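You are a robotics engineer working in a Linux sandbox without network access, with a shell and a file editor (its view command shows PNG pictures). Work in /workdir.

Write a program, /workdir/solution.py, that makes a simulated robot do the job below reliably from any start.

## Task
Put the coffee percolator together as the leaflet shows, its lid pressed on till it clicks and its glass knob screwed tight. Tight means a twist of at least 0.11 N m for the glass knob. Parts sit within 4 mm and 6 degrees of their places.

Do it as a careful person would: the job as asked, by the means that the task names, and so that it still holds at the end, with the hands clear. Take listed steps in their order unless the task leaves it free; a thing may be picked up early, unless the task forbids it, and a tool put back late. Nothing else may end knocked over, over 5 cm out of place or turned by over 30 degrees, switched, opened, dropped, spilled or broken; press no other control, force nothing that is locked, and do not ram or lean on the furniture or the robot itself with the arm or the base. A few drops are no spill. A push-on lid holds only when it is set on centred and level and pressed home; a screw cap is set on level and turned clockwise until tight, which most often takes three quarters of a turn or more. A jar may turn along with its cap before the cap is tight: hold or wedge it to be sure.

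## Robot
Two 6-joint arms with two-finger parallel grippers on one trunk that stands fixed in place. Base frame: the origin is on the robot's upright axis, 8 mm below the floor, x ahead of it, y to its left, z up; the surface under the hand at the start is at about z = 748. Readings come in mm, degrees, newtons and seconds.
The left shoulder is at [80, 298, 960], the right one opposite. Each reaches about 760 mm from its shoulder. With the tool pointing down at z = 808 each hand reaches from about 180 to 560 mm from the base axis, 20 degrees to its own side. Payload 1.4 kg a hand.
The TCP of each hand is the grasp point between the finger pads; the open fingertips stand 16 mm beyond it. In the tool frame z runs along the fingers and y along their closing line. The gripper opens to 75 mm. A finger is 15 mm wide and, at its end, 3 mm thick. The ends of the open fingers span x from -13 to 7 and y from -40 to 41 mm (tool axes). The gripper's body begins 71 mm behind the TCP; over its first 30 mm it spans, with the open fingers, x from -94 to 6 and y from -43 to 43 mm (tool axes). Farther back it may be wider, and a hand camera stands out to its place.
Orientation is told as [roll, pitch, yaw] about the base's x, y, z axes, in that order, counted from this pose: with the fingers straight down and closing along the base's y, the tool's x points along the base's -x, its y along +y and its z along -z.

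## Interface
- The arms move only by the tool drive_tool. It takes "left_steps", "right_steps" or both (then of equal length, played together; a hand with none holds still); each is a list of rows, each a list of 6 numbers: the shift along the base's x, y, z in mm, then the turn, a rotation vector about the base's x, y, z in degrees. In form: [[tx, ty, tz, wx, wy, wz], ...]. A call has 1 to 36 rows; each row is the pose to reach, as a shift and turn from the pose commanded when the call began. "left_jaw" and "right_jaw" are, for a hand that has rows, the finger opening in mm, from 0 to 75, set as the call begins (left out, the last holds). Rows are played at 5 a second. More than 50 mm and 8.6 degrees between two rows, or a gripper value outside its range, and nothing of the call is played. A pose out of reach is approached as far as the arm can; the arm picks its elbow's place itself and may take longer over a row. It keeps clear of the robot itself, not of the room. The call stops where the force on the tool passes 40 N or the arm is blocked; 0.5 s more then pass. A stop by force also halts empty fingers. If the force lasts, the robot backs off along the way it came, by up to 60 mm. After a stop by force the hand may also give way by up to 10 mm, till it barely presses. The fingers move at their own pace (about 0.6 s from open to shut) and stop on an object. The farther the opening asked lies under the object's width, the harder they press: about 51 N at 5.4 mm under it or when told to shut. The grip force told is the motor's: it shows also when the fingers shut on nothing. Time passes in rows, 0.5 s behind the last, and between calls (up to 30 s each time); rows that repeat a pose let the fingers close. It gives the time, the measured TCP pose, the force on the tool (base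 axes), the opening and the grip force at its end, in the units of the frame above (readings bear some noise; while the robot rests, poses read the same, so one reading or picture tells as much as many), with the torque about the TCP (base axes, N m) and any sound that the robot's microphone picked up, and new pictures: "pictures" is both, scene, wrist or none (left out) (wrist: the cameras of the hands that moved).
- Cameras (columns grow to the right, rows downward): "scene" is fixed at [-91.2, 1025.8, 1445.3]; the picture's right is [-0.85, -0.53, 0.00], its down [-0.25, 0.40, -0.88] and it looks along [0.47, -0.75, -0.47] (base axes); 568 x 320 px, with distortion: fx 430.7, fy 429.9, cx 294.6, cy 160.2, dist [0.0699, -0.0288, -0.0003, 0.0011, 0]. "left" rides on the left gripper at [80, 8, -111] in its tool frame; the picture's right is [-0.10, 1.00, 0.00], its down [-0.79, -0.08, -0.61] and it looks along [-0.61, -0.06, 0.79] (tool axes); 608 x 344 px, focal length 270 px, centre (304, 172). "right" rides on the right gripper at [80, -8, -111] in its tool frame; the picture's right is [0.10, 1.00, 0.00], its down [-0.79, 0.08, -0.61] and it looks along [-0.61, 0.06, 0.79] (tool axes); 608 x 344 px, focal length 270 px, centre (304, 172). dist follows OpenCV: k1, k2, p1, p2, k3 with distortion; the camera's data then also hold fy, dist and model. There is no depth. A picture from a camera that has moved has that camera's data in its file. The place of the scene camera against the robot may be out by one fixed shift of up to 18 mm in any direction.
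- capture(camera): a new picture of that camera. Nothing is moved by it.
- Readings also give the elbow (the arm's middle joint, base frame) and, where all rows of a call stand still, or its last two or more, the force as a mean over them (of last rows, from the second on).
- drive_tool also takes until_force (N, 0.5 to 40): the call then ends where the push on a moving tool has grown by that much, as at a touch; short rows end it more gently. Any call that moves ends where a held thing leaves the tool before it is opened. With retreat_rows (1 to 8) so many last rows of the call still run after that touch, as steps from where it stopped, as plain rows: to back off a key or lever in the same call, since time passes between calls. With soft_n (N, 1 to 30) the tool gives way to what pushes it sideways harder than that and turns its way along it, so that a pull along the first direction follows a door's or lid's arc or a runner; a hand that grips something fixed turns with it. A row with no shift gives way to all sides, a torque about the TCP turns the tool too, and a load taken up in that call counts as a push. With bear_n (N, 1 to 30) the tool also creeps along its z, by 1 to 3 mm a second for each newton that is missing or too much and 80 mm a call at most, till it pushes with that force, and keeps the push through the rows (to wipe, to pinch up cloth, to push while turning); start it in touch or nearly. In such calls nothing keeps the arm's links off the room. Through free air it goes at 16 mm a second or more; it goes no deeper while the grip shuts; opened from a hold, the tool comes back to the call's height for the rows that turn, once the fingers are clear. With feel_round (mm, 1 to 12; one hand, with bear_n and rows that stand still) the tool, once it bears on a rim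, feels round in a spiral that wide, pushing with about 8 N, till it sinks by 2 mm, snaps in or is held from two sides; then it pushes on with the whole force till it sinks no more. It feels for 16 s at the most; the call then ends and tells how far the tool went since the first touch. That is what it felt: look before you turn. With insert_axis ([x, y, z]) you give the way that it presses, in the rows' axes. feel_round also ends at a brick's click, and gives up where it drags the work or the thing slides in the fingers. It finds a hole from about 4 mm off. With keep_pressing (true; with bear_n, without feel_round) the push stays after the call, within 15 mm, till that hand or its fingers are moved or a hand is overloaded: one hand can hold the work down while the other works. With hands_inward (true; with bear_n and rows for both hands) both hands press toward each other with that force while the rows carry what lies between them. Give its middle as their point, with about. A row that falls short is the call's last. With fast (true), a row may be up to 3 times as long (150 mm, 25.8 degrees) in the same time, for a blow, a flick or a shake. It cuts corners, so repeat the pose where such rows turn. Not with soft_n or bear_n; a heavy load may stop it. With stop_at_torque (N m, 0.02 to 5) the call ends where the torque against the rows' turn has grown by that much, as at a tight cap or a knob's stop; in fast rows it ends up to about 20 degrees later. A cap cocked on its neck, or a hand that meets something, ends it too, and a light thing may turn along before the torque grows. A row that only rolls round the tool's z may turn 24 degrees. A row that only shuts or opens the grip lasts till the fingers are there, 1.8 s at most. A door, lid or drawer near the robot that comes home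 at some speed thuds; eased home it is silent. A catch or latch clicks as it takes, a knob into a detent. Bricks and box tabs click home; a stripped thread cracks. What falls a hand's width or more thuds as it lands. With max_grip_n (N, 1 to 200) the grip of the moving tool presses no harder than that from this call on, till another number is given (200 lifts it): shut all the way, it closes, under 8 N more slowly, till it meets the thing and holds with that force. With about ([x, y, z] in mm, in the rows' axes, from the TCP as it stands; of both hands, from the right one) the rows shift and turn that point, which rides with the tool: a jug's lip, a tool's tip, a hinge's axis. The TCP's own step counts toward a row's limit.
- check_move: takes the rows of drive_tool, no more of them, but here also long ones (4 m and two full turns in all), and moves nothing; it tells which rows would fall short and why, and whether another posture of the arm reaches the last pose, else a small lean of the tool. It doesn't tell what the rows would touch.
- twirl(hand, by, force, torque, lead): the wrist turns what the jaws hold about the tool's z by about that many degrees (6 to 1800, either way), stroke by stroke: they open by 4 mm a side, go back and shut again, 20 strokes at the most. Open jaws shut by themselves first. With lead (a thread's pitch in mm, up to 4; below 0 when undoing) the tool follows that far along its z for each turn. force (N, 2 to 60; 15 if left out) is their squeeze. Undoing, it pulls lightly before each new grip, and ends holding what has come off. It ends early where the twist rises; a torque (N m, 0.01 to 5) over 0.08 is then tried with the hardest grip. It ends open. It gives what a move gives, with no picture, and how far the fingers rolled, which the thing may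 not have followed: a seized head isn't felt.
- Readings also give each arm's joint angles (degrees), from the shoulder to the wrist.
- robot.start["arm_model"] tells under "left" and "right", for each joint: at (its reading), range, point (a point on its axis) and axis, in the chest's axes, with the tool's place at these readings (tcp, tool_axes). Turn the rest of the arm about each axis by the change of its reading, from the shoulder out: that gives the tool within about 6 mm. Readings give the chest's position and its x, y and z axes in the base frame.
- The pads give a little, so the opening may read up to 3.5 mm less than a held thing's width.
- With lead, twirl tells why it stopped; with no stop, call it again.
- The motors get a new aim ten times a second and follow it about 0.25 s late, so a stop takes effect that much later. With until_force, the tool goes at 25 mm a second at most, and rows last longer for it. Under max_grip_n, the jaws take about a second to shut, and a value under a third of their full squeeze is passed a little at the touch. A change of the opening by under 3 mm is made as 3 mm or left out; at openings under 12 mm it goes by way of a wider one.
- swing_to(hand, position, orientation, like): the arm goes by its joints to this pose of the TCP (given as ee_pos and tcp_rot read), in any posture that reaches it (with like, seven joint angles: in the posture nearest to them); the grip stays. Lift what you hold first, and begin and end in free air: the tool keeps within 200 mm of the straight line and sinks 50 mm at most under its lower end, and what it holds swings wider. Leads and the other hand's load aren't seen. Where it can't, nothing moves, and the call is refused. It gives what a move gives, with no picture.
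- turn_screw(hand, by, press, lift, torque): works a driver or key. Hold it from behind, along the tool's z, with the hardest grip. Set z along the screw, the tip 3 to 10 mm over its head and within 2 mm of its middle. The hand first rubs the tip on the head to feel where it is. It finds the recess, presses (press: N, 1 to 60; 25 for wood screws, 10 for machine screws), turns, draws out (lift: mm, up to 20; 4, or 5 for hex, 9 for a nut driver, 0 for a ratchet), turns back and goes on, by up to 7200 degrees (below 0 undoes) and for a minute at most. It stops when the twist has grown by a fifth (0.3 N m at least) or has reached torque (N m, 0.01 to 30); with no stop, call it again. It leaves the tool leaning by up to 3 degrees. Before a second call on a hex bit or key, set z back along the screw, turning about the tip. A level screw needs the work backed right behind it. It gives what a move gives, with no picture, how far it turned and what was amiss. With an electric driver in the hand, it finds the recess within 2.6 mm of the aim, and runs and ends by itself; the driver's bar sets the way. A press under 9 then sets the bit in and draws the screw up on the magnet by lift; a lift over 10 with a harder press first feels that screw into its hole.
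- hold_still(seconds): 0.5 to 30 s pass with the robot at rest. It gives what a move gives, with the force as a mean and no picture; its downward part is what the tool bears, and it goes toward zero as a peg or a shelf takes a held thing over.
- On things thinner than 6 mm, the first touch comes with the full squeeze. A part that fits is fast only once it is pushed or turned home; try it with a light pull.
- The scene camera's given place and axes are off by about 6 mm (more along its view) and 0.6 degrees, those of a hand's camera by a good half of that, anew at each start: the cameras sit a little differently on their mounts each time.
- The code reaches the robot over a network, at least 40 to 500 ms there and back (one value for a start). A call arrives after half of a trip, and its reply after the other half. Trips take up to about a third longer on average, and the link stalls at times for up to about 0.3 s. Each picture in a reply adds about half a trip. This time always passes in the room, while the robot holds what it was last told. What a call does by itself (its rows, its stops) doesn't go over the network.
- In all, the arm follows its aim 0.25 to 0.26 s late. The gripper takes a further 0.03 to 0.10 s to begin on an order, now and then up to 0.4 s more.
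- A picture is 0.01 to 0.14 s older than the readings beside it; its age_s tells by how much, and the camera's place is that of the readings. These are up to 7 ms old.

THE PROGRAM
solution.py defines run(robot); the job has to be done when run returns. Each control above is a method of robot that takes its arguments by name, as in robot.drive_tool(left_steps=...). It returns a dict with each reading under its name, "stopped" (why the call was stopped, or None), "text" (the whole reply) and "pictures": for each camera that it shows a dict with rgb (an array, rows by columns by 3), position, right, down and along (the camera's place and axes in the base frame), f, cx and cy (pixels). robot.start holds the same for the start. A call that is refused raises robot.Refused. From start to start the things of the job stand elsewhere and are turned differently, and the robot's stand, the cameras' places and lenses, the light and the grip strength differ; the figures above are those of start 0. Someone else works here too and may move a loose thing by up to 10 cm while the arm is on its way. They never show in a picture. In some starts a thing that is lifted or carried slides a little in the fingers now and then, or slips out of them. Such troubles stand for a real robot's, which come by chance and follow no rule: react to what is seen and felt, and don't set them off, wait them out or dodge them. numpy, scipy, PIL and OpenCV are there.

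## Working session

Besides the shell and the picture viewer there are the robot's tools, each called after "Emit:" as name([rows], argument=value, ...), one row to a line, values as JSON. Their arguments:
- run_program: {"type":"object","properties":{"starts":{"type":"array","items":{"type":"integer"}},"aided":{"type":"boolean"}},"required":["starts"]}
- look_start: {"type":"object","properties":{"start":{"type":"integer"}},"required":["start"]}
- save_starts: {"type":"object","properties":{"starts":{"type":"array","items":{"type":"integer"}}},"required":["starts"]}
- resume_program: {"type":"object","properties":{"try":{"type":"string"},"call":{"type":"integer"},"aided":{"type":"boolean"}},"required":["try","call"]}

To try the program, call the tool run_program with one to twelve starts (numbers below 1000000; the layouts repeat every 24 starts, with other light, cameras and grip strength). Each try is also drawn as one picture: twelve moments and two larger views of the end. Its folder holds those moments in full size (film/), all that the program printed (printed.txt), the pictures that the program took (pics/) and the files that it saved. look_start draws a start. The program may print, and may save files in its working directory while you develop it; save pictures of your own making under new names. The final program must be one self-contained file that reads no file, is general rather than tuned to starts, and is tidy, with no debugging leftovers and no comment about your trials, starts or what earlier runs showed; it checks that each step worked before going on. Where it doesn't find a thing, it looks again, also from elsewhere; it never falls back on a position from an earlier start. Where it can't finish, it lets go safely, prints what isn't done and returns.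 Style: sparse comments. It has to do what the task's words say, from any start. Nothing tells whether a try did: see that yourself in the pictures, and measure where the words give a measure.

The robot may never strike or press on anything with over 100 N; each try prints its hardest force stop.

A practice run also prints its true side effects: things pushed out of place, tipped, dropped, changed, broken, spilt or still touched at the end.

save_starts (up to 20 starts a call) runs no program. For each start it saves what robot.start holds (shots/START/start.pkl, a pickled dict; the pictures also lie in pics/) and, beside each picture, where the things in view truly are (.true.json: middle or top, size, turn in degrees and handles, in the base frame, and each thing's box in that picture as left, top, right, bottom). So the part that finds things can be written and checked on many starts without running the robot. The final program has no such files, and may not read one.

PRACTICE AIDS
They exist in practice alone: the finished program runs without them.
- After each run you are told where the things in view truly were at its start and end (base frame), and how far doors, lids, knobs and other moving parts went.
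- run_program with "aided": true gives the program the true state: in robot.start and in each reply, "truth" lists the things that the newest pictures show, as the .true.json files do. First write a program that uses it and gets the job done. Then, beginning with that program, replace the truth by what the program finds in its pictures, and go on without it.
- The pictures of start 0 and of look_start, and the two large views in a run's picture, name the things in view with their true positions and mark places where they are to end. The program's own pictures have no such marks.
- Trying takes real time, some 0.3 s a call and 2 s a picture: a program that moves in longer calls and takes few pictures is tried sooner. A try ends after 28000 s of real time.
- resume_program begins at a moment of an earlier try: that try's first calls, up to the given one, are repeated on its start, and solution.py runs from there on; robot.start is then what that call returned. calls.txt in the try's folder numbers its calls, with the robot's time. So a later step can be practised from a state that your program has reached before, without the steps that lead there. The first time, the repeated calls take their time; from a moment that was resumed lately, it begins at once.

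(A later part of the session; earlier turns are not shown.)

```bash
cd /workdir && cat mod/25_arm.py mod/30_see.py
```

```text
# ---------------------------------------------------------------- moving

# How far an aim must lead each joint to overcome its friction, turning backward and forward.
FRICTION = np.array([(0.4, 1.8, 1.3, 1.15, 0.95, 0.8), (0.4, 1.45, 0.6, 1.2, 0.95, 0.7)])
STIFFNESS = np.array([80, 80, 80, 15, 10, 10]) * 1000 * RAD
TAP_FLOOR = np.array([(0.8, 2.6, 1.6, 2.0, 1.7, 1.3), (0.8, 2.1, 0.9, 1.8, 1.7, 1.3)])
TAP_SCATTER = np.array([0.1, 0.1, 0.25, 0.08, 0.06, 0.1])
TAP_GAIN = 0.5
JOINTS = np.arange(6)


class Body:
    """The robot, with its newest readings."""

    def __init__(self, robot):
        self.robot, self.reply = robot, robot.start
        self.heard = ""

    def call(self, control, **arguments):
        try:
            reply = getattr(self.robot, control)(**arguments)
        except self.robot.Refused as refusal:
            raise Setback(f"a move was refused ({refusal})") from refusal
        self.reply = {**self.reply, **reply}
        self.heard += str(reply.get("heard", ""))
        called(control, reply)  # DEV
        return self.reply


class Arm(Limb):
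    def __init__(self, name, body):
        super().__init__(name, body.reply)
        self.body = body
        self.aim = None
        self.friction, self.tap_floor = FRICTION.copy(), TAP_FLOOR.copy()

    @property
    def q(self):
        return self.read_joints(self.body.reply)

    @property
    def tool(self):
        return self.tool_at(self.q)

    @property
    def opening(self):
        return self.body.reply[self.name + "_opening"]

    @property
    def squeeze(self):
        return self.body.reply[self.name + "_grasp_force"]

    def levers(self, q, point):
        """The motion of a point that rides with the tool, for a degree of each joint."""
        frames = chain(self.side, q, self.errors)
        at = pose(apply(frames[6], point))
        return np.array([carry(frame, at)[:, 3:] @ axis for frame, axis in zip(frames, JOINT_AXES)]).T

    def lead_for(self, q, point, wrench):
        """How far the aims must lead the joints for the tool to exert this force (N) and torque (N mm)."""
        levers = self.levers(q, point) / [[RAD], [RAD], [RAD], [1], [1], [1]]
        return levers[:len(wrench)].T @ wrench / STIFFNESS

    def loading(self, q):
        """The shoulder's friction grows as the arm reaches out."""
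        frames = chain(0, np.r_[0, q[1:]])
        return np.where(JOINTS == 1, (frames[5][0, 3] + frames[6][0, 3] - 80) / 880, 1)

    def rest(self):
        """Makes the present pose the commanded one."""
        reply = self.body.reply
        self.body.call("swing_to", hand=self.name, position=reply[self.name + "_ee_pos"],
                       orientation=reply[self.name + "_tcp_rot"], like=reply[self.name + "_joint angles"])
        self.aim = self.read_pose(reply)

    def play(self, aims, jaw=None, **options):
        if self.aim is None:
            self.rest()
        if jaw is not None:
            options[self.name + "_jaw"] = float(np.clip(jaw, 0, 75))
        for k in range(0, len(aims), 36):
            poses = [chain(self.side, q)[6] for q in aims[k:k + 36]]
            rows = [[*(X[:3, 3] - self.aim[:3, 3]), *twist(X @ inv(self.aim))[3:]] for X in poses]
            reply = self.body.call("drive_tool", fast=True, **{self.name + "_steps": rows}, **options)
            self.aim = poses[-1]
            if reply["stopped"] or "approached as far" in reply["text"]:
                self.aim = None
                raise Setback(reply["stopped"] or "a pose was out of reach")

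    def led(self, track):
        """Aims that make the joints run through the track in spite of their friction, and their last directions."""
        steps = np.diff(np.vstack([self.q, track]), axis=0)
        way = np.tanh(steps / (abs(steps).max(1, keepdims=True) + 1e-6) / 0.03)
        lead = way * np.where(way > 0, self.friction[1], self.friction[0]) * [self.loading(q) for q in track]
        return list(track + lead), way[-1] * (abs(steps[-3:].sum(0)) > 0.8)

    def follow(self, track, jaw=None, push=None, free=True, **options):
        aims, way = self.led(track)
        aims += [aims[-1], aims[-1], track[-1]]
        if push is not None:
            aims = [q + self.lead_for(q, *push) for q in aims]
        self.play(aims, jaw, **options)
        if free and push is None:
            log('move', self.name, track, way, self.friction.copy(), self.q)  # DEV
            self.friction[(way > 0).astype(int), JOINTS] += 0.25 * ((track[-1] - self.q) * way).clip(-0.6, 0.6)

    def track(self, goals, step):
        """Joint readings along straight lines through the goals."""
        track, start = [], self.tool
        for goal in goals:
            turn = norm(twist(goal @ inv(start))[3:])
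            count = int(max(norm(goal[:3, 3] - start[:3, 3]), 6 * turn) / step) + 1
            shares = np.r_[np.arange(1, count), count - 0.3, count] / count
            track += [self.joints_for(between(start, goal, share)) for share in shares]
            start = goal
        if track[-1] is None:
            raise Setback("a pose is out of reach")
        return np.array([q for q in track if q is not None])

    def move(self, *goals, step=40, **options):
        self.follow(self.track(goals, step), **options)

    def nudge(self, goal, point, allowed, push=None):
        """Taps the fewest and finest joints until the point is where it would be with the tool at the goal."""
        allowed = np.array(allowed, float)
        self.tap_floor += 0.2 * (TAP_FLOOR - self.tap_floor)
        for _ in range(12):
            q, tool = self.q, self.tool
            error = np.r_[apply(goal, point) - apply(tool, point), twist(goal @ inv(tool))[3:]] / allowed
            if abs(error).max() < 1:
                return True
            levers = self.levers(q, point) / allowed[:, None]
            plans = []
            for used in list(product((0, 1), repeat=6))[1:]:
                turn = np.linalg.solve((levers * used).T @ (levers * used) + 0.02 * np.eye(6), (levers * used).T @ error)
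                left = abs(levers @ turn - error)
                scatter = norm(levers * used * (TAP_SCATTER + 0.2 * abs(turn)))
                plans.append((scatter + norm(left) ** 2 + 30 * max(left.max() - 0.75, 0), turn))
            turn = min(plans, key=first)[1]
            turn *= min(1, 1.8 / abs(turn).max())
            way, floors = np.sign(turn), ((turn > 0).astype(int), JOINTS)
            base = q if push is None else q + self.lead_for(q, *push)
            self.play([base + way * self.tap_floor[floors] * self.loading(q) + turn / TAP_GAIN, base + turn])
            went = (self.q - q) * way
            log('tap', self.name, turn, self.tap_floor[floors].copy(), went, error * allowed)  # DEV
            self.tap_floor[floors] += abs(way) * np.where(went < 0.06, 0.25, (abs(turn) - went).clip(-0.3, 0.3))
            self.tap_floor = np.minimum(self.tap_floor, TAP_FLOOR + 1.3)
        return False

    def grip(self, opening, force=200):
        if self.aim is None:
            self.rest()
        self.play([solve_joints(self.side, self.aim)[0]] * 3, opening, max_grip_n=force)


# ---------------------------------------------------------------- seeing

def ramp(x, low, high):
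    return np.clip((x - low) / (high - low), 0, 1)


@dataclass(eq=False)
class Station:
    """Where a picture was taken from: joint readings, a correction of the tool's pose, and how large that may be."""
    arm: Limb
    q: np.ndarray
    fix: np.ndarray = field(default_factory=lambda: np.zeros(6))
    slack: tuple = (0.5, 0.5, 0.5, 0.1, 0.1, 0.1)

    def frames(self):
        return chain(self.arm.side, self.q, self.arm.errors)

    def camera(self):
        return self.frames()[6] @ motion(self.fix) @ self.arm.mount


class View:
    """A hand camera's picture."""

    def __init__(self, reply, arm, other):
        picture = reply["pictures"][arm.name]
        self.rgb, self.f = picture["rgb"], picture["f"]
        self.centre = np.array([picture["cx"], picture["cy"]]) - 0.5
        self.arm, self.opening = arm, reply[arm.name + "_opening"]
        self.station = Station(arm, solve_joints(arm.side, camera_pose(picture) @ inv(arm.told_mount))[0])
        self.other = Station(other, other.read_joints(reply))
        self.other_opening = reply[other.name + "_opening"]
        rgb = self.rgb.astype("f4")
        grey = rgb.mean(2, keepdims=True)
        self.image = cv2.GaussianBlur(2 * rgb - grey, (0, 0), 0.5)
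        self.light = cv2.GaussianBlur(grey, (0, 0), 3) + 20
        self.update()

    def update(self):
        self.X = self.station.camera()
        blocked = np.zeros(self.rgb.shape[:2], "u1")
        beside = inv(self.X) @ self.other.frames()[6]
        pieces = [apply(inv(self.arm.mount), piece) for piece in hand_pieces(self.opening)[:-1]]
        pieces += [apply(beside, piece) for piece in hand_pieces(self.other_opening) + list(CAMERA_PIECES)]
        for piece in pieces:
            if piece[:, 2].min() > 5:
                cv2.fillConvexPoly(blocked, cv2.convexHull(self.project(piece).round().astype("i4")), 1)
        blocked[[0, -1]] = blocked[:, [0, -1]] = 1
        self.clear = cv2.dilate(blocked, np.ones((7, 7), "u1")) == 0

    @property
    def tool(self):
        return self.X @ inv(self.arm.mount)

    def shift(self, by):
        """Takes the picture to have been made that far from where the readings say, and only roughly there."""
        self.station.fix[:3] += by @ self.tool[:3, :3]
        self.station.slack = (5, 5, 5, 0.3, 0.3, 0.3)
        self.update()

    def project(self, points):
        return self.centre + self.f * points[..., :2] / np.maximum(points[..., 2:], 1)

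    def pixels(self, points):
        return self.project(apply(inv(self.X), points))

    def index(self, uv):
        rows, columns = self.clear.shape
        return np.clip(uv[..., 1] + 0.5, 0, rows - 1).astype(int), np.clip(uv[..., 0] + 0.5, 0, columns - 1).astype(int)

    def without(self, things):
        """The clear pixels that none of these things covers."""
        covered = np.zeros(self.clear.shape, "u1")
        for thing in things:
            rings = apply(inv(self.X) @ thing.X, thing.shape.hull).reshape(-1, 18, 3)
            for pair in np.concatenate([rings[:-1], rings[1:]], 1):
                if pair[:, 2].min() > 5:
                    cv2.fillConvexPoly(covered, cv2.convexHull(self.project(pair).round().astype("i4")), 1)
        return self.clear & (cv2.dilate(covered, np.ones((5, 5), "u1")) == 0)

    def tint(self):
        """Warmth, greenness and brightness."""
        r, g, b = np.log(cv2.GaussianBlur(self.rgb.astype("f4"), (0, 0), 0.9) + 6).transpose(2, 0, 1)
        return np.dstack([r - b, g - (r + b) / 2, (r + g + b) / 3])

    @cached_property
    def layers(self):
        """Edge strength in eight directions, then how well each of the parts' colours fits."""
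        smooth = cv2.GaussianBlur(self.image, (0, 0), 0.6)
        gx, gy = (cv2.Sobel(smooth, -1, *order, scale=1 / 8) / self.light[..., None] for order in ((1, 0), (0, 1)))
        xx, yy, xy = (cv2.GaussianBlur(p.mean(2), (0, 0), 0.7) for p in (gx * gx, gy * gy, gx * gy))
        total = xx + yy + 0.014 ** 2
        edges = [np.maximum(((xx - yy) * np.cos(a) + 2 * xy * np.sin(a)) / total, 0) ** 2 for a in np.arange(8) * np.pi / 4]
        edges = [e - cv2.blur(e, (21, 21)) for e in edges]
        return (np.array(edges + self.colours()) * 127).astype("i1")

    def colours(self):
        warm, green, bright = cv2.split(self.tint() - self.arm.table_tint)
        rough = np.sqrt(cv2.GaussianBlur((bright - cv2.GaussianBlur(bright, (0, 0), 3)) ** 2, (0, 0), 1.5))
        blue = ramp(-warm, 0.2, 0.4) * ramp(-green, 0.03, 0.06)
        gold = ramp(warm, 0.15, 0.3) * ramp(green, 0.01, 0.05)
        red = ramp(warm, 0.1, 0.3) * ramp(-green, 0.06, 0.14)
        grey = ramp(-warm, 0.03, 0.08) * ramp(warm, -0.32, -0.24) * ramp(bright, -1.3, -0.9)
        wire = ramp(-abs(warm + 0.05), -0.2, -0.12) * ramp(rough, 0.02, 0.06) * ramp(bright, -1.1, -0.7)
        table = ramp(-abs(warm - 0.01), -0.075, -0.045) * ramp(-abs(green), -0.03, -0.018) * ramp(bright, -0.7, -0.5)
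        return [blue, gold, red, grey, wire, table * ramp(-rough, -0.08, -0.04)]

    def on_plane(self, height):
        """Where each pixel's ray meets a level plane."""
        rows, columns = self.clear.shape
        uv = grid(np.arange(rows), np.arange(columns))[:, ::-1]
        rays = np.c_[(uv - self.centre) / self.f, np.ones(len(uv))] @ self.X[:3, :3].T
        reach = (height - self.X[2, 3]) / np.minimum(rays[:, 2:], -1e-3)
        return (self.X[:3, 3] + rays * reach).reshape(rows, columns, 3)

    def match(self, Z, points, tangents, sigma, contrast=0.04):
        """Ties model edges, placed by Z in the camera's frame, to the nearest edges of the picture."""
        x = apply(Z, points)
        uv = self.project(x)
        along = unit(self.project(apply(Z, points + 0.1 * tangents)) - uv)
        normal = along[:, ::-1] * (1, -1)
        offsets = span(round(12 * sigma) / 4 + 0.75, 0.25)
        lines = uv[:, None] + normal[:, None] * offsets[:, None]
        values = sum(cv2.remap(self.image, (lines + along[:, None] * k).astype("f4"), None, cv2.INTER_LINEAR,
                               borderMode=cv2.BORDER_REPLICATE) for k in (-1.5, -0.5, 0.5, 1.5)) / 4
        slope = norm(values[:, 4:] - values[:, :-4], axis=2) / 3 ** 0.5 / self.light[self.index(uv)][:, None]
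        before, middle, after, offsets = slope[:, :-2], slope[:, 1:-1], slope[:, 2:], offsets[3:-3]
        merit = (middle > before) * (middle >= after) * middle ** 2 / (middle ** 2 + contrast ** 2)
        merit *= np.exp(-0.5 * (offsets / sigma) ** 2)
        best = np.arange(len(uv)), merit.argmax(1)
        bend = np.minimum(before[best] - 2 * middle[best] + after[best], -1e-6)
        gap = offsets[best[1]] + np.clip(0.125 * (before[best] - after[best]) / bend, -0.2, 0.2)
        pull = np.c_[normal, -(normal * x[:, :2]).sum(1) / x[:, 2]] * (self.f / x[:, 2:]) @ Z[:3, :3]
        J = np.c_[pull, np.cross(points, pull) * RAD]
        weight = merit[best] / (1 + merit[best].sum() / 30) / max(sigma, 0.8) ** 2
        return Sighting(self.station, Z, J.T @ (J * weight[:, None]), J.T @ (weight * gap), merit[best].mean(), len(uv))

    def shows(self, thing, points, others):
        Z = inv(self.X) @ thing.X
        x = apply(Z, points)
        seen = self.clear[self.index(self.project(x))] & (x[:, 2] > 20)
        for other in others:
            if other is not thing and seen.any():
                seen[seen] = ~other.shape.hides(apply(inv(other.X) @ thing.X, points[seen]), (inv(other.X) @ self.X)[:3, 3])
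        return seen

    def outline(self, thing, others):
        eye = (inv(thing.X) @ self.X)[:3, 3]
        points, tangents = thing.shape.edges(eye, 2.5 * norm(eye - thing.shape.height * UP) / self.f)
        seen = self.shows(thing, points, others)
        return points[seen], tangents[seen], seen.mean()

    def sight(self, thing, sigma, others=()):
        points, tangents, share = self.outline(thing, others)
        if len(points) < 8:
            return None
        sighting = self.match(inv(self.X) @ thing.X, points, tangents, sigma)
        sighting.thing, sighting.share = thing, share
        ray = points.mean(0) - inv(sighting.Z)[:3, 3]
        sighting.loosen(np.r_[ray, 0, 0, 0] * thing.shape.rough / norm(points.std(0)))
        return sighting

    def rater(self, thing, others):
        """A function that rates changes of the thing's pose by the edges and colour in the picture."""
        Z = inv(self.X) @ thing.X
        points, tangents, _ = self.outline(thing, others)
        points, tangents = (a[::1 + len(points) // 160] for a in (points, tangents))
        slant = bearing(self.project(apply(Z, points + 0.1 * tangents)) - self.project(apply(Z, points)))
        skin = thing.shape.skin
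        skin = skin[self.shows(thing, skin, others) & ~thing.shape.hides(skin, inv(Z)[:3, 3])]
        layer = np.r_[np.round(slant / 22.5 + 4).astype(int) % 8, np.full(len(skin), thing.shape.colour)]
        weights = np.r_[np.full(len(points), 1 / (len(points) + 20)), np.full(len(skin), 0.15 / (len(skin) + 5))]
        spots = np.c_[np.vstack([points, skin]), np.ones(len(layer))].astype("f4")

        def rate(changes):
            rows, columns = self.index(self.project(spots @ (Z @ changes)[:, :3].transpose(0, 2, 1).astype("f4")))
            return (self.layers[layer, rows, columns] * self.clear[rows, columns]) @ weights / 127
        return rate

    def votes(self, shape, places, clear):
        """For an upright shape at each place: sums and counts of its edges, its colour and table around it."""
        sums = np.zeros((2, 3, len(places)))
        into = inv(self.X).astype("f4")
        middle = apply(into, places + shape.height / 2 * UP)
        margin = self.f * shape.radius / np.maximum(middle[:, 2:], 1)
        near = (middle[:, 2] > 50) & (norm(middle, axis=1) < 620) & (abs(self.project(middle) - self.centre) < self.centre + margin).all(1)
        eye = self.X[:3, 3] - places
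        bins = (norm(eye[:, :2], axis=1) // 30) * 100 + np.clip(eye[:, 2] // 30, 0, 99)
        for key in np.unique(bins[near]):
            chosen = np.flatnonzero(near & (bins == key))
            points, tangents, skin, around = shape.pattern(key // 100 * 30 + 15, key % 100 * 30 + 15)
            facing = bearing(eye[chosen])
            axes = np.stack([direction(facing), direction(facing + 90), np.tile(UP, (len(chosen), 1))], 1) @ into[:3, :3].T
            origin = apply(into, places[chosen])[:, None]
            uv = self.project(origin + points @ axes)
            slant = bearing(self.project(origin + (points + 0.1 * tangents) @ axes) - uv)
            groups = ((uv, np.round(slant / 22.5 + 4).astype(int) % 8), (self.project(origin + skin @ axes), shape.colour),
                      (self.project(origin + around @ axes), TABLE))
            for k, (spots, layer) in enumerate(groups):
                rows, columns = self.index(spots)
                seen = clear[rows, columns] / max(rows.shape[1], 1)
                sums[:, k, chosen] = (self.layers[layer, rows, columns] * seen).sum(1) / 127, seen.sum(1)
        return sums * np.minimum(330 / norm(middle, axis=1), 1) ** 2


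@dataclass(eq=False)
class Sighting:
    """The normal equations of a thing's pose in one picture, about the pose Z."""
    station: Station
    Z: np.ndarray
    H: np.ndarray
    b: np.ndarray
    quality: float
    count: int
    thing: Thing = None
    share: float = 1.0
    misfit: float = 0.0

    def loosen(self, error):
        """Allows for an error of the pose of about this size and direction."""
        pull = self.H @ error
        self.H, self.b = self.H - np.outer(pull, pull) / (1 + pull @ error), self.b - pull * (self.b @ error) / (1 + pull @ error)


def adjust(sightings, table, arms=(), slack=1.0, doubt=np.inf):
    """One least-squares step for the things, the stations and the given arms. Returns the table's height."""
    things, stations = (list(dict.fromkeys(getattr(s, key) for s in sightings)) for key in ("thing", "station"))
    slots, size = {}, 1
    for block in things + stations + list(arms):
        width = 42 if block in arms else 6
        slots[block], size = np.arange(size, size + width), size + width
    H, b = np.zeros((size, size)), np.zeros(size)

    def add(where, J, weight, pull):
        H[np.ix_(where, where)] += J.T @ weight @ J
        b[where] += J.T @ pull

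    H[0, 0] = 1e-3 if arms else 1e9
    for thing in things:
        if thing.on_table:
            thing.expected[2, 3] = table
        weight = inv(thing.spread @ thing.spread.T)
        J = np.c_[np.eye(6), [0, 0, -thing.on_table, 0, 0, 0]]
        add(np.r_[slots[thing], 0], J, weight, weight @ twist(inv(thing.X) @ thing.expected))
    for station in stations:
        weight = np.diag((np.array(station.slack) * slack) ** -2)
        add(slots[station], np.eye(6), weight, -weight @ station.fix)
    for arm in arms:
        add(slots[arm], np.eye(42), LINK_ERROR_WEIGHTS, -LINK_ERROR_WEIGHTS @ arm.errors)
    frames = {station: station.frames() for station in stations}
    for s in sightings:
        station, links = s.station, frames[s.station]
        error = twist(inv(links[6] @ motion(station.fix) @ station.arm.mount @ s.Z) @ s.thing.X)
        pull = s.b - s.H @ error
        s.misfit = pull @ np.linalg.solve(s.H + 1e-3 * np.eye(6), pull) + norm(station.fix / station.slack / slack) ** 2
        where, J = [slots[s.thing], slots[station]], [np.eye(6), -carry(links[6], s.thing.X)]
        if station.arm in arms:
            where.append(slots[station.arm])
            J += [-carry(link, s.thing.X) for link in links]
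        trust = 1 / (1 + s.misfit / doubt)
        add(np.concatenate(where), np.hstack(J), s.H * trust, pull * trust)
    step = np.linalg.solve(H, b)
    for thing in things:
        thing.X = thing.X @ motion(step[slots[thing]])
    for station in stations:
        station.fix = station.fix + step[slots[station]]
    for arm in arms:
        arm.errors = arm.errors + step[slots[arm]]
    return table + step[0]


def fit(views, things, table, others=(), sigmas=(2, 1.5, 1, 0.8, 0.8), slack=1.0):
    """Draws the things onto their edges in the views."""
    sightings = []
    for sigma in sigmas:
        sightings = [s for view in views for thing in things if (s := view.sight(thing, sigma, [*things, *others]))]
        adjust(sightings, table, slack=slack)
        for view in views:
            view.X = view.station.camera()
    return sightings


def seek(views, thing, others=()):
    """Moves the thing to its best pose within its slack, by sampling ever closer round the best ones."""
    raters = [view.rater(thing, others) for view in views]
    random = np.random.default_rng(0)
    steps = random.normal(size=(3000, 6)) * random.uniform(0.2, 1.4, (3000, 1))
    for spread in (0.3, 0.15, 0.08, 0):
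        steps[:, 5] = 0
        moves = steps * thing.slack
        changes = np.tile(np.eye(4), (len(steps), 1, 1))
        changes[:, :3, :3] = Rotation.from_rotvec(moves[:, 3:], degrees=True).as_matrix()
        changes[:, :3, 3] = moves[:, :3] + thing.pivot * (UP - changes[:, :3, 2])
        scores = np.mean([rate(changes) for rate in raters], 0) - 0.008 * (steps ** 2).sum(1)
        best = steps[np.argsort(-scores)[:50]]
        steps = np.vstack([best, np.repeat(best, 24, 0) + spread * random.normal(size=(1200, 6)) * random.random((1200, 6))])
    thing.X = thing.X @ changes[scores.argmax()]


def quality(sightings, thing):
    own = [s for s in sightings if s.thing is thing]
    return sum(s.quality * s.count for s in own) / (sum(s.count for s in own) + 3)


def fit_mount(views):
    """Finds where a camera truly sits on its hand, from the outline of the fingers."""
    arm = views[0].arm
    given = inv(arm.mount)
    Z = given
    ends = list(zip(FINGER_EDGE[:-1], FINGER_EDGE[1:], (10, 8, 8, 6, 8, 1, 3, 8, 10, 14, 14)))
    points = np.vstack([a + (np.arange(n)[:, None] + 0.5) / n * (b - a) for a, b, n in ends])
    tangents = np.vstack([np.tile(unit(b - a), (n, 1)) for a, b, n in ends])
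    J = carry(np.eye(4), arm.mount)
    weight = J.T @ np.diag(np.array([3, 3, 3, 0.3, 0.3, 0.3]) ** -2.0) @ J
    for sigma in (10, 8, 6, 4, 3, 2, 2, 1.5, 1, 1, 0.8):
        found = [view.match(Z, (points + (0, view.opening / 2, 0)) * flip, tangents * flip, sigma, 0.2)
                 for view in views for flip in ((1, 1, 1), (1, -1, 1))]
        pull = sum(s.b for s in found) + weight @ twist(inv(Z) @ given)
        Z = Z @ motion(np.linalg.solve(sum(s.H for s in found) + weight, pull))
    arm.mount = inv(Z)


def fit_table_tint(views, table):
    """The commonest warm tint in the middle of the work area is the table's."""
    samples = []
    for view in views:
        inside = (abs(view.on_plane(table)[..., :2] - (480, 20)) < (190, 240)).all(2)
        samples.append(view.tint()[inside & view.clear])
    samples = np.vstack(samples)
    samples = samples[(samples[:, 0] > -0.05) & (samples[:, 2] > np.percentile(samples[:, 2], 90) - 0.5)]
    tint = np.median(samples, 0)
    for width in (0.1, 0.05, 0.03):
        tint = np.median(samples[abs(samples[:, 0] - tint[0]) < width], 0)
    views[0].arm.table_tint = tint


def likeness(views, shape, places, others=()):
    """How well an upright shape at each of the places fits the views, from 0 to about 1."""
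    sums, counts = sum(view.votes(shape, places, view.without(others)) for view in views)
    edges, colour, around = np.maximum(sums, 0) / (counts + 0.15)
    return 2 * edges * (0.05 + 0.95 * colour) * (0.3 + 0.7 * around)


def likely_places(views, shape, places):
    """Those places at which at least one view, and a fair share of all, shows the shape's colour."""
    hits, seen = np.zeros((2, len(places)))
    for view in views:
        at = view.index(view.pixels(places + shape.skin.mean(0)))
        size = int(shape.radius * 1.3) | 1
        hits += view.clear[at] & (cv2.blur(view.layers[shape.colour].astype("u1"), (size, size))[at] > 15)
        seen += view.clear[at]
    return places[hits > 0.3 * seen]


def peaks(places, scores, count, apart):
    found = []
    scores = scores.copy()
    while len(found) < count and len(scores) and scores.max() > 0:
        found.append(places[scores.argmax()])
        scores[norm(places - found[-1], axis=1) < apart] = 0
    return found
```

```bash
cd /workdir && cat mod/40_scene.py mod/50_plan.py
```

```text
# ---------------------------------------------------------------- the table and what is on it

AREA_LOW, AREA_HIGH = np.array([180, -520]), np.array([940, 520])
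CELL = 5
HANDLE = np.array([(70, 0, 119), (85, 0, 119), (100, 0, 105), (100, 0, 90), (100, 0, 75), (100, 0, 60), (85, 0, 42), (70, 0, 42)])
SPOUT = np.array([(-62, 0, 130), (-68, 0, 136), (-60, 5, 136), (-60, -5, 136)])
POSTS = {POT: [(0, 60, 152), (75, 13, 128), (97, 13, 128), (-66, 17, 143)], STEM: [(0, 34, 10), (0, 12, 160)],
         LID: [(0, 57, 15), (0, 35, 22), (0, 13, 39)], PLATE: [(0, 46, 3), (0, 11, 15)]}
IMPOSSIBLE = 1000


class Scene:
    def __init__(self, arms):
        self.arms = arms
        self.table = 742.0
        self.things = {}
        self.sightings = []
        self.handle = 0.0
        self.crown_top = POT_HEIGHT
        self.bare = np.zeros((AREA_HIGH - AREA_LOW) // CELL, bool)
        self.room = np.zeros(self.bare.shape)

    def others(self, shape):
        return [thing for thing in self.things.values() if thing.shape is not shape]

    def places(self, step):
        return grid(*(np.arange(low, high, step) for low, high in zip(AREA_LOW, AREA_HIGH)), [self.table])

    def refine(self, doubts=(20, 20)):
        for doubt in doubts:
            self.table = adjust(self.sightings, self.table, self.arms, doubt=doubt)

    def spot_alone(self, view, shape):
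        """Finds a coloured part in a single view whose place is only roughly known."""
        places = likely_places([view], shape, self.places(5))
        for place in peaks(places, likeness([view], shape, places), 1, 0):
            ray = place + shape.height / 2 * UP - view.X[:3, 3]
            places = place + grid(span(12, 2), span(12, 2), span(0.12, 0.03)) @ np.array([(1, 0, 0), (0, 1, 0), ray])
            scores = likeness([view], shape, places)
            thing = Thing(shape, pose(places[scores.argmax()]), (30, 30, 20, 3, 3, 1), False)
            found = fit([view], [thing], self.table, sigmas=(4, 3, 2, 2, 1.5, 1, 0.8), slack=0.01)
            if scores.max() > 0.2 and quality(found, thing) > 0.5 and found[0].share > 0.6:
                return found
        return []

    def calibrate(self, views):
        """Finds the arms' errors from the coloured parts, seen from several places."""
        self.sightings = []
        for shape in (POT, LID, FILTER, RING):
            found = [s for view in views for s in self.spot_alone(view, shape)]
            groups = [[s for s in found if norm(s.thing.foot - lead.thing.foot) < 50] for lead in found]
            group = max(groups, key=len, default=[])
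            if len(group) > 1:
                thing = Thing(shape, pose(np.mean([s.thing.foot for s in group], 0)))
                for s in group:
                    s.thing = thing
                self.sightings += group
        self.refine((1e5, 1e3, 100, 20, 20))
        for view in views:
            view.update()

    def search(self, views, shape, places):
        """The best match of a shape standing at one of the places: its score, the thing and its sightings."""
        others = self.others(shape)
        for other in others:
            if other.on_table:
                places = places[norm((places - other.foot)[:, :2], axis=1) > shape.radius + other.shape.radius - 8]
        places = likely_places(views, shape, places)
        best = (0, None)
        for place in peaks(places, likeness(views, shape, places, others), 3, 15):
            close = place + grid(span(3, 1), span(3, 1), [0])
            scores = likeness(views, shape, close, others)
            if scores.max() > best[0]:
                best = scores.max(), close[scores.argmax()]
        if best[1] is None:
            return 0, None, []
        thing = Thing(shape, pose(best[1]))
        return best[0], thing, fit(views, [thing], self.table, others, (2, 1.5, 1, 0.8), slack=1.0)

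    def find(self, views, shape, near=None, reach=0, enough=0.22):
        """Looks for a part on the table, everywhere or around a place, and notes where it is."""
        places = self.places(3) if near is None else grid(span(reach, 2), span(reach, 2), [0]) + (*near[:2], self.table)
        score, thing, found = self.search(views, shape, places)
        say('  find', shape.name, score, thing and thing.foot, thing and quality(found, thing))  # DEV
        if score <= enough:
            return None
        self.things[shape] = thing
        return found

    def learn(self, sightings, views):
        self.sightings += [s for s in sightings if s.quality > 0.5 and s.thing.shape not in (SPRING, KNOB)]
        self.refine()
        for view in views:
            view.update()

    def find_handle(self, views):
        angles = np.arange(0, 360, 3)
        pot = self.things[POT]
        spots = np.array([apply(pose(pot.foot, (0, 0, angle)), np.vstack([HANDLE, SPOUT])) for angle in angles])
        scores = np.zeros(len(angles))
        for view in views:
            at = view.index(view.pixels(spots))
            blue = view.layers[BLUE][at] / 127 - view.layers[TABLE][at] / 127 - 0.3
            scores += (blue * view.without(self.things.values())[at]).sum(1)
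        self.handle = angles[scores.argmax()]

    def map_table(self, views):
        """Notes where bare table was seen or a part stands, and how far each place is from anything else."""
        places = self.places(CELL)
        bare = self.bare.ravel()
        for view in views:
            at = view.index(view.pixels(places))
            steep = unit(view.X[:3, 3] - places)[:, 2] > 0.5
            bare |= view.clear[at] & steep & (view.layers[TABLE][at] > 80)
        for thing in self.things.values():
            bare |= norm((places - thing.foot)[:, :2], axis=1) < thing.shape.radius + 9
        closed = cv2.morphologyEx(self.bare.astype("u1"), cv2.MORPH_CLOSE, np.ones((3, 3), "u1"))
        self.room = cv2.distanceTransform(np.pad(closed, 1), cv2.DIST_L2, 5)[1:-1, 1:-1] * CELL

    def room_at(self, points):
        cells = np.clip(np.round((points[..., :2] - AREA_LOW) / CELL).astype(int), 0, np.array(self.room.shape) - 1)
        return self.room[cells[..., 0], cells[..., 1]]

    def posts_of(self, shape, foot, turn=0):
        """A part as upright cylinders: x, y, radius and top."""
        own = POSTS.get(shape, [(0, shape.radius, shape.height + 2)]) + [(0, 25, self.crown_top)] * (shape is POT)
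        return np.array([(*(foot + away * direction(self.handle + turn))[:2], r, self.table + z) for away, r, z in own])

    def posts(self, but=()):
        posts = [self.posts_of(shape, thing.foot) for shape, thing in self.things.items() if shape not in but]
        return np.vstack([(0, 0, 90, 1500), *posts])

    def strangeness(self, points):
        """A cost for points that are low over places which are not bare."""
        return 4 * np.sqrt(((points[:, 2] < self.table + 55) & (self.room_at(points) == 0)).sum())


def gap_to(points, posts):
    aside = np.hypot(points[:, :1] - posts[:, 0], points[:, 1:2] - posts[:, 1]) - posts[:, 2]
    return np.maximum(aside, points[:, 2:] - posts[:, 3]).min()


def nearness(gap):
    return max(14 - gap, 0) ** 2 / 2 + IMPOSSIBLE * (gap < 3)


# ---------------------------------------------------------------- planning

FINGERTIP = np.array([6.8, 0, 12.8])
BACK = pose((0, 0, -55))
PITCHES = np.r_[15:45:3, 45:54:1.5, 54:60:0.75, 60:80:3]
STEM_TIP, TUBE_TOP, NECK_TOP, WALL = 161.0, 129.0, 180.0, 54.0
RELAY_COST = 45


@dataclass
class Handling:
    """How a part is gripped, and the heights of its foot as it meets what is in the pot, is let go and sits."""
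    grips: tuple
    width: float
    force: float
    steepest: float
    meets: float
    let_go: float
    sits: float
    jaw: float = 0


HANDLING = {
    POT: Handling((128,), 16, 200, 0, 0, 0, 0),
    STEM: Handling((128,), 12, 40, 54, 150, 4, 4),
    SPRING: Handling((9, 13), 15, 15, 50, STEM_TIP, 122, 70),
    BASKET: Handling((20, 28), 15, 40, 50, STEM_TIP, 118, 90),
    FILTER: Handling((15, 24), 22, 30, 45, STEM_TIP, 108, 93),
    PLATE: Handling((5, 7.5), 22, 40, 50, STEM_TIP, 137, 130),
    LID: Handling((23.5, 29), 26, 40, 36, 150, 142, 142),
    RING: Handling((2,), 42, 200, 50, NECK_TOP, 176, 162, jaw=38),
    KNOB: Handling((5, 10), 41, 25, 36, NECK_TOP, 178, 170.1),
}


def filled(pieces):
    points = np.vstack([(piece[:, None] * s + piece * (1 - s)).reshape(-1, 3) for piece in pieces for s in (0.17, 0.33, 0.5)])
    return thinned(np.vstack([*pieces, points]))


def thinned(points):
    return points[np.unique(np.round(points / 14), axis=0, return_index=True)[1]]


@lru_cache
def hand_points(opening):
    return filled([*hand_pieces(opening), *CAMERA_PIECES, grid((-80, -8), (-36, 36), (-275, -200))])


def forearm_points(arm, X):
    elbow, wrist = (frame[:3, 3] for frame in chain(arm.side, solve_joints(arm.side, X)[0])[2:4])
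    aside = 30 * direction(bearing(wrist - elbow) + 90)
    return np.vstack([np.linspace(elbow, wrist, 10) - 35 * UP + side * aside for side in (-1, 0, 1)])


def strain(arm, X):
    """A cost for poses near or past the arm's limits."""
    ideal = X.copy()
    ideal[..., :3, 3] -= arm.errors[:3]
    q, stretch = solve_joints(arm.side, ideal)
    q = q - (arm.errors.reshape(7, 6)[:6, 3:] * JOINT_AXES).sum(1)
    past = np.maximum(np.maximum(JOINT_LOW - q, q - JOINT_HIGH).max(-1) * 4, np.maximum(stretch - FULL_STRETCH, 200 - stretch))
    return np.maximum(past + 24, 0) ** 2 / 40 + IMPOSSIBLE * (past > 0)


def grasp_pose(place, heading, pitch):
    X = tool_pose((0, 0, 0), heading, pitch)
    return shifted(X, place - apply(X, FINGERTIP) - 1.5 * direction(heading))


def sweep(points, *poses):
    steps = [between(A, B, s) for A, B in zip(poses, poses[1:])
             for s in np.linspace(0, 1, 2 + int(distance(A, B) / 25))[1:]]
    return np.vstack([apply(X, points) for X in steps])


def way_up(arm, X, points, posts, level):
    """The cost and end of the best straight way from X to where the hand and its load are above this level."""
    rise = level - apply(X, points)[:, 2].min()
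    if rise <= 0:
        return 0, X
    inward = bearing(arm.root - X[:3, 3])
    options = []
    for back, aside in [(0, 0), *product((25, 60, 100, 160), (0, -50, 50))]:
        end = shifted(X, rise * UP + back * direction(inward + aside))
        cost = 3 * strain(arm, end) + back / 50
        if cost < IMPOSSIBLE:
            cost += nearness(gap_to(sweep(points, X, end), posts))
        options.append((cost, end))
        if cost < 4:
            break
    return min(options, key=first)


def route(scene, arm, start, goal, points, heights=(), but=()):
    """The cost and poses of a way that leads over everything, or at one of the given heights if that is clear."""
    posts = scene.posts(but)
    options = []
    for level in (*np.add(scene.table, heights), max(posts[1:, 3].max(initial=0), scene.table + 160) + 30):
        (up, A), (down, B) = (way_up(arm, X, points, posts, level) for X in (start, goal))
        across = sweep(points, A, B)
        cost = up + down + nearness(gap_to(across, posts) - 4) + scene.strangeness(across) + (level - scene.table) / 30
        options.append((cost, [X for X in (A, B) if X is not start and X is not goal] + [goal]))
    return min(options, key=first)


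def work_costs(arm, shape, pot_foot):
    """For each pitch, the cost of putting the part into a pot that stands there."""
    handling = HANDLING[shape]
    X = pose(pot_foot + handling.grips[0] * UP, (0, 0, bearing(pot_foot - arm.root))) @ UPRIGHT_GRASPS
    costs = sum(strain(arm, shifted(X, height * UP)) for height in (handling.let_go, max(handling.meets, STEM_TIP) + 32))
    return costs + IMPOSSIBLE * (PITCHES > handling.steepest)


UPRIGHT_GRASPS = np.array([grasp_pose(np.zeros(3), 0, pitch) for pitch in PITCHES])


@dataclass(eq=False)
class Grasp:
    arm: Arm
    X: np.ndarray
    pitch: int
    height: float
    cost: float
    points: np.ndarray
    pull: np.ndarray = None


def grasps(scene, shape, foot):
    """All ways to get at a part that stands there, cheapest first. A plate too far off is pulled in by its edge."""
    options = reaches(scene, shape, foot, HANDLING[shape].grips)
    if shape is PLATE and not options:
        inward = direction(bearing(min((arm.root - foot for arm in scene.arms), key=norm)))
        options = reaches(scene, shape, foot + 40 * inward, (3,))
        for grasp in options:
            grasp.pull = 55 * inward
            grasp.points = np.vstack([grasp.points, grasp.points + grasp.pull])
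            grasp.cost += 2 * RELAY_COST
    return options


def reaches(scene, shape, foot, heights):
    handling = HANDLING[shape]
    approach = thinned(np.vstack([hand_points(handling.width + 22) - (0, 0, back) for back in (0, 22, 44, 66)]))
    options = []
    for arm, aside, height, side in product(scene.arms, span(60, 12), heights, (-WALL, WALL) if shape is POT else (0,)):
        heading = bearing(foot - arm.root) + aside
        poses = pose(foot + height * UP + side * direction(heading + 90), (0, 0, heading)) @ UPRIGHT_GRASPS
        costs = (abs(PITCHES - (40 if shape in (POT, STEM) else 24)) / 6) ** 1.5 + (aside / 25) ** 2 + 2 * strain(arm, poses)
        costs += 3 * (height - handling.grips[0]) + max(-arm.side * foot[1], 0) / 30
        if shape is POT:
            costs += IMPOSSIBLE * (abs(np.cos((heading - scene.handle) * RAD)) < 0.55)
        for pitch in np.flatnonzero(costs < IMPOSSIBLE):
            X = poses[pitch]
            points = np.vstack([apply(X, approach), forearm_points(arm, X)])
            camera = apply(X, CAMERA_PIECES[0])[:, 2].min() - scene.table
            cost = costs[pitch] + max(10 - camera, 0) ** 2 / 4 + IMPOSSIBLE * (camera < 1) + scene.strangeness(points)
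            options.append(Grasp(arm, X, pitch, height, cost, points[points[:, 2] < max(scene.table + 230, X[2, 3])]))
    return sorted(options, key=lambda grasp: grasp.cost)


def best_grasp(options, shape, posts, pot_foot=None):
    """The cheapest grasp among the posts, and its cost. Given the pot's place, it must also serve to put the part in."""
    best, work = (IMPOSSIBLE, None), {}
    for grasp in options:
        cost = grasp.cost
        if cost >= best[0]:
            break
        if pot_foot is not None:
            if grasp.arm not in work:
                work[grasp.arm] = work_costs(grasp.arm, shape, pot_foot)
            cost += work[grasp.arm][grasp.pitch]
        if cost < best[0]:
            best = min(best, (cost + nearness(gap_to(grasp.points, posts)), grasp), key=first)
    return best


class Outlook:
    """Rates how hard the rest of the job would be with one thing standing elsewhere."""

    def __init__(self, scene, moved):
        self.scene, self.moved = scene, moved
        self.parts = [shape for shape in PARTS if shape in scene.things or shape is moved]
        self.options, self.posts = {}, {}
        for i, shape in enumerate(self.parts):
            self.posts[shape] = scene.posts([moved, *self.parts[:i + 1]])
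            if shape is not moved:
                options = grasps(scene, shape, scene.things[shape].foot)
                for grasp in options:
                    grasp.cost += min(nearness(gap_to(grasp.points, self.posts[shape])), 2 * RELAY_COST)
                self.options[shape] = sorted(options, key=lambda grasp: grasp.cost)

    def reach_cost(self, places):
        near, far = np.sort([norm((places - arm.root)[..., :2], axis=-1) for arm in self.scene.arms], 0)
        cost = np.maximum(abs(near - 420) - 50, 0) ** 2 / 300
        return cost + np.maximum(far - 540, 0) ** 2 / 600 * (self.moved is POT)

    def cost(self, foot, turn=0):
        own = self.scene.posts_of(self.moved, foot, turn)
        pot_foot = foot if self.moved is POT else self.scene.things[POT].foot
        total = self.reach_cost(foot)
        for shape in self.parts:
            if shape is self.moved:
                return total + best_grasp(grasps(self.scene, shape, foot), shape, self.posts[shape], pot_foot)[0]
            direct = best_grasp(self.options[shape], shape, own, pot_foot)[0]
            total += direct if direct < RELAY_COST else min(direct, RELAY_COST + best_grasp(self.options[shape], shape, own)[0], 300)
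        return total

    def free_places(self, count):
        places, posts = self.scene.places(10), self.scene.posts([self.moved])
        gap = (norm(places[:, None, :2] - posts[:, :2], axis=2) - posts[:, 2]).min(1) - self.moved.radius
        room = self.scene.room_at(places) - self.moved.radius
        costs = self.reach_cost(places) + np.maximum(70 - gap, 0) ** 2 / 100 + np.maximum(45 - room, 0) ** 2 / 60
        return peaks(places, (gap > 14) * (room > 8) / (1 + costs), count, 25 if self.moved is POT else 50)


def stand_for(outlook, start, hold):
    """The best place to set down a held thing: its cost, the poses that lead to just above it, and the turn."""
    scene, shape, arm, Z = outlook.scene, hold.shape, hold.arm, hold.Z
    held = start @ Z
    body = np.vstack([shape.hull, apply(pose(turn=(0, 0, scene.handle - bearing(held[:3, 0]))), np.vstack([HANDLE, SPOUT]))])
    points = np.vstack([hand_points(HANDLING[shape].width + 22), apply(Z, body if shape is POT else shape.hull)])
    posts, options = scene.posts([shape]), []
    for foot in outlook.free_places(40 if shape is POT else 8):
        later = None
        for aside in (0, -20, 20, -40, 40):
            heading = bearing(foot - arm.root) + aside
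            X, turn = pose(foot + 14 * UP, (0, 0, heading)) @ inv(Z), heading - bearing(held[:3, 0])
            near = np.vstack([apply(shifted(X, -14 * UP), points), apply(X @ BACK, hand_points(50))])
            cost = strain(arm, X) + nearness(gap_to(near, posts)) + scene.strangeness(near) + abs(aside) / 20
            if cost < IMPOSSIBLE:
                later = outlook.cost(foot, turn) if later is None or shape is POT else later
                options.append((cost + later + norm(foot - held[:3, 3]) / 60, X, turn))
    best = (3 * IMPOSSIBLE, None, 0)
    for cost, X, turn in sorted(options, key=first)[:40]:
        if cost < best[0]:
            way, poses = route(scene, arm, start, X, points, (14, 60), [shape])
            best = min(best, (cost + way, poses, turn), key=first)
    return best


def looking_at(arm, target, heading, pitch, away):
    X = tool_pose((0, 0, 0), heading, pitch)
    return shifted(X, target - apply(X @ arm.mount, away * unit(np.array([0, -0.12, 1]))))


def hands_gap(points, others):
    return cKDTree(others).query(points, distance_upper_bound=200)[0].min()


def lookout(scene, arm, target, busy, heading_of_other):
    """A pose from which this arm sees the target well and from the side, clear of the other hand's points."""
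    points, posts, busy = hand_points(75), scene.posts(), thinned(busy)
    options = []
    for aside, pitch, away in product(span(45, 15), (20, 30, 40), (250, 280, 320, 370, 430)):
        heading = bearing(target - arm.root) + aside
        X = looking_at(arm, target, heading, pitch, away)
        cost = strain(arm, X) + away / 20 + abs(pitch - 27) / 5 + abs(aside) / 20 + 20 * np.cos((heading - heading_of_other) * RAD) ** 2
        if cost < min(options, key=first, default=[IMPOSSIBLE])[0]:
            cost += nearness(gap_to(apply(X, points), posts) - 12) + nearness(hands_gap(apply(X, points), busy) - 35)
        options.append((cost, X))
    return min(options, key=first)[1]
```

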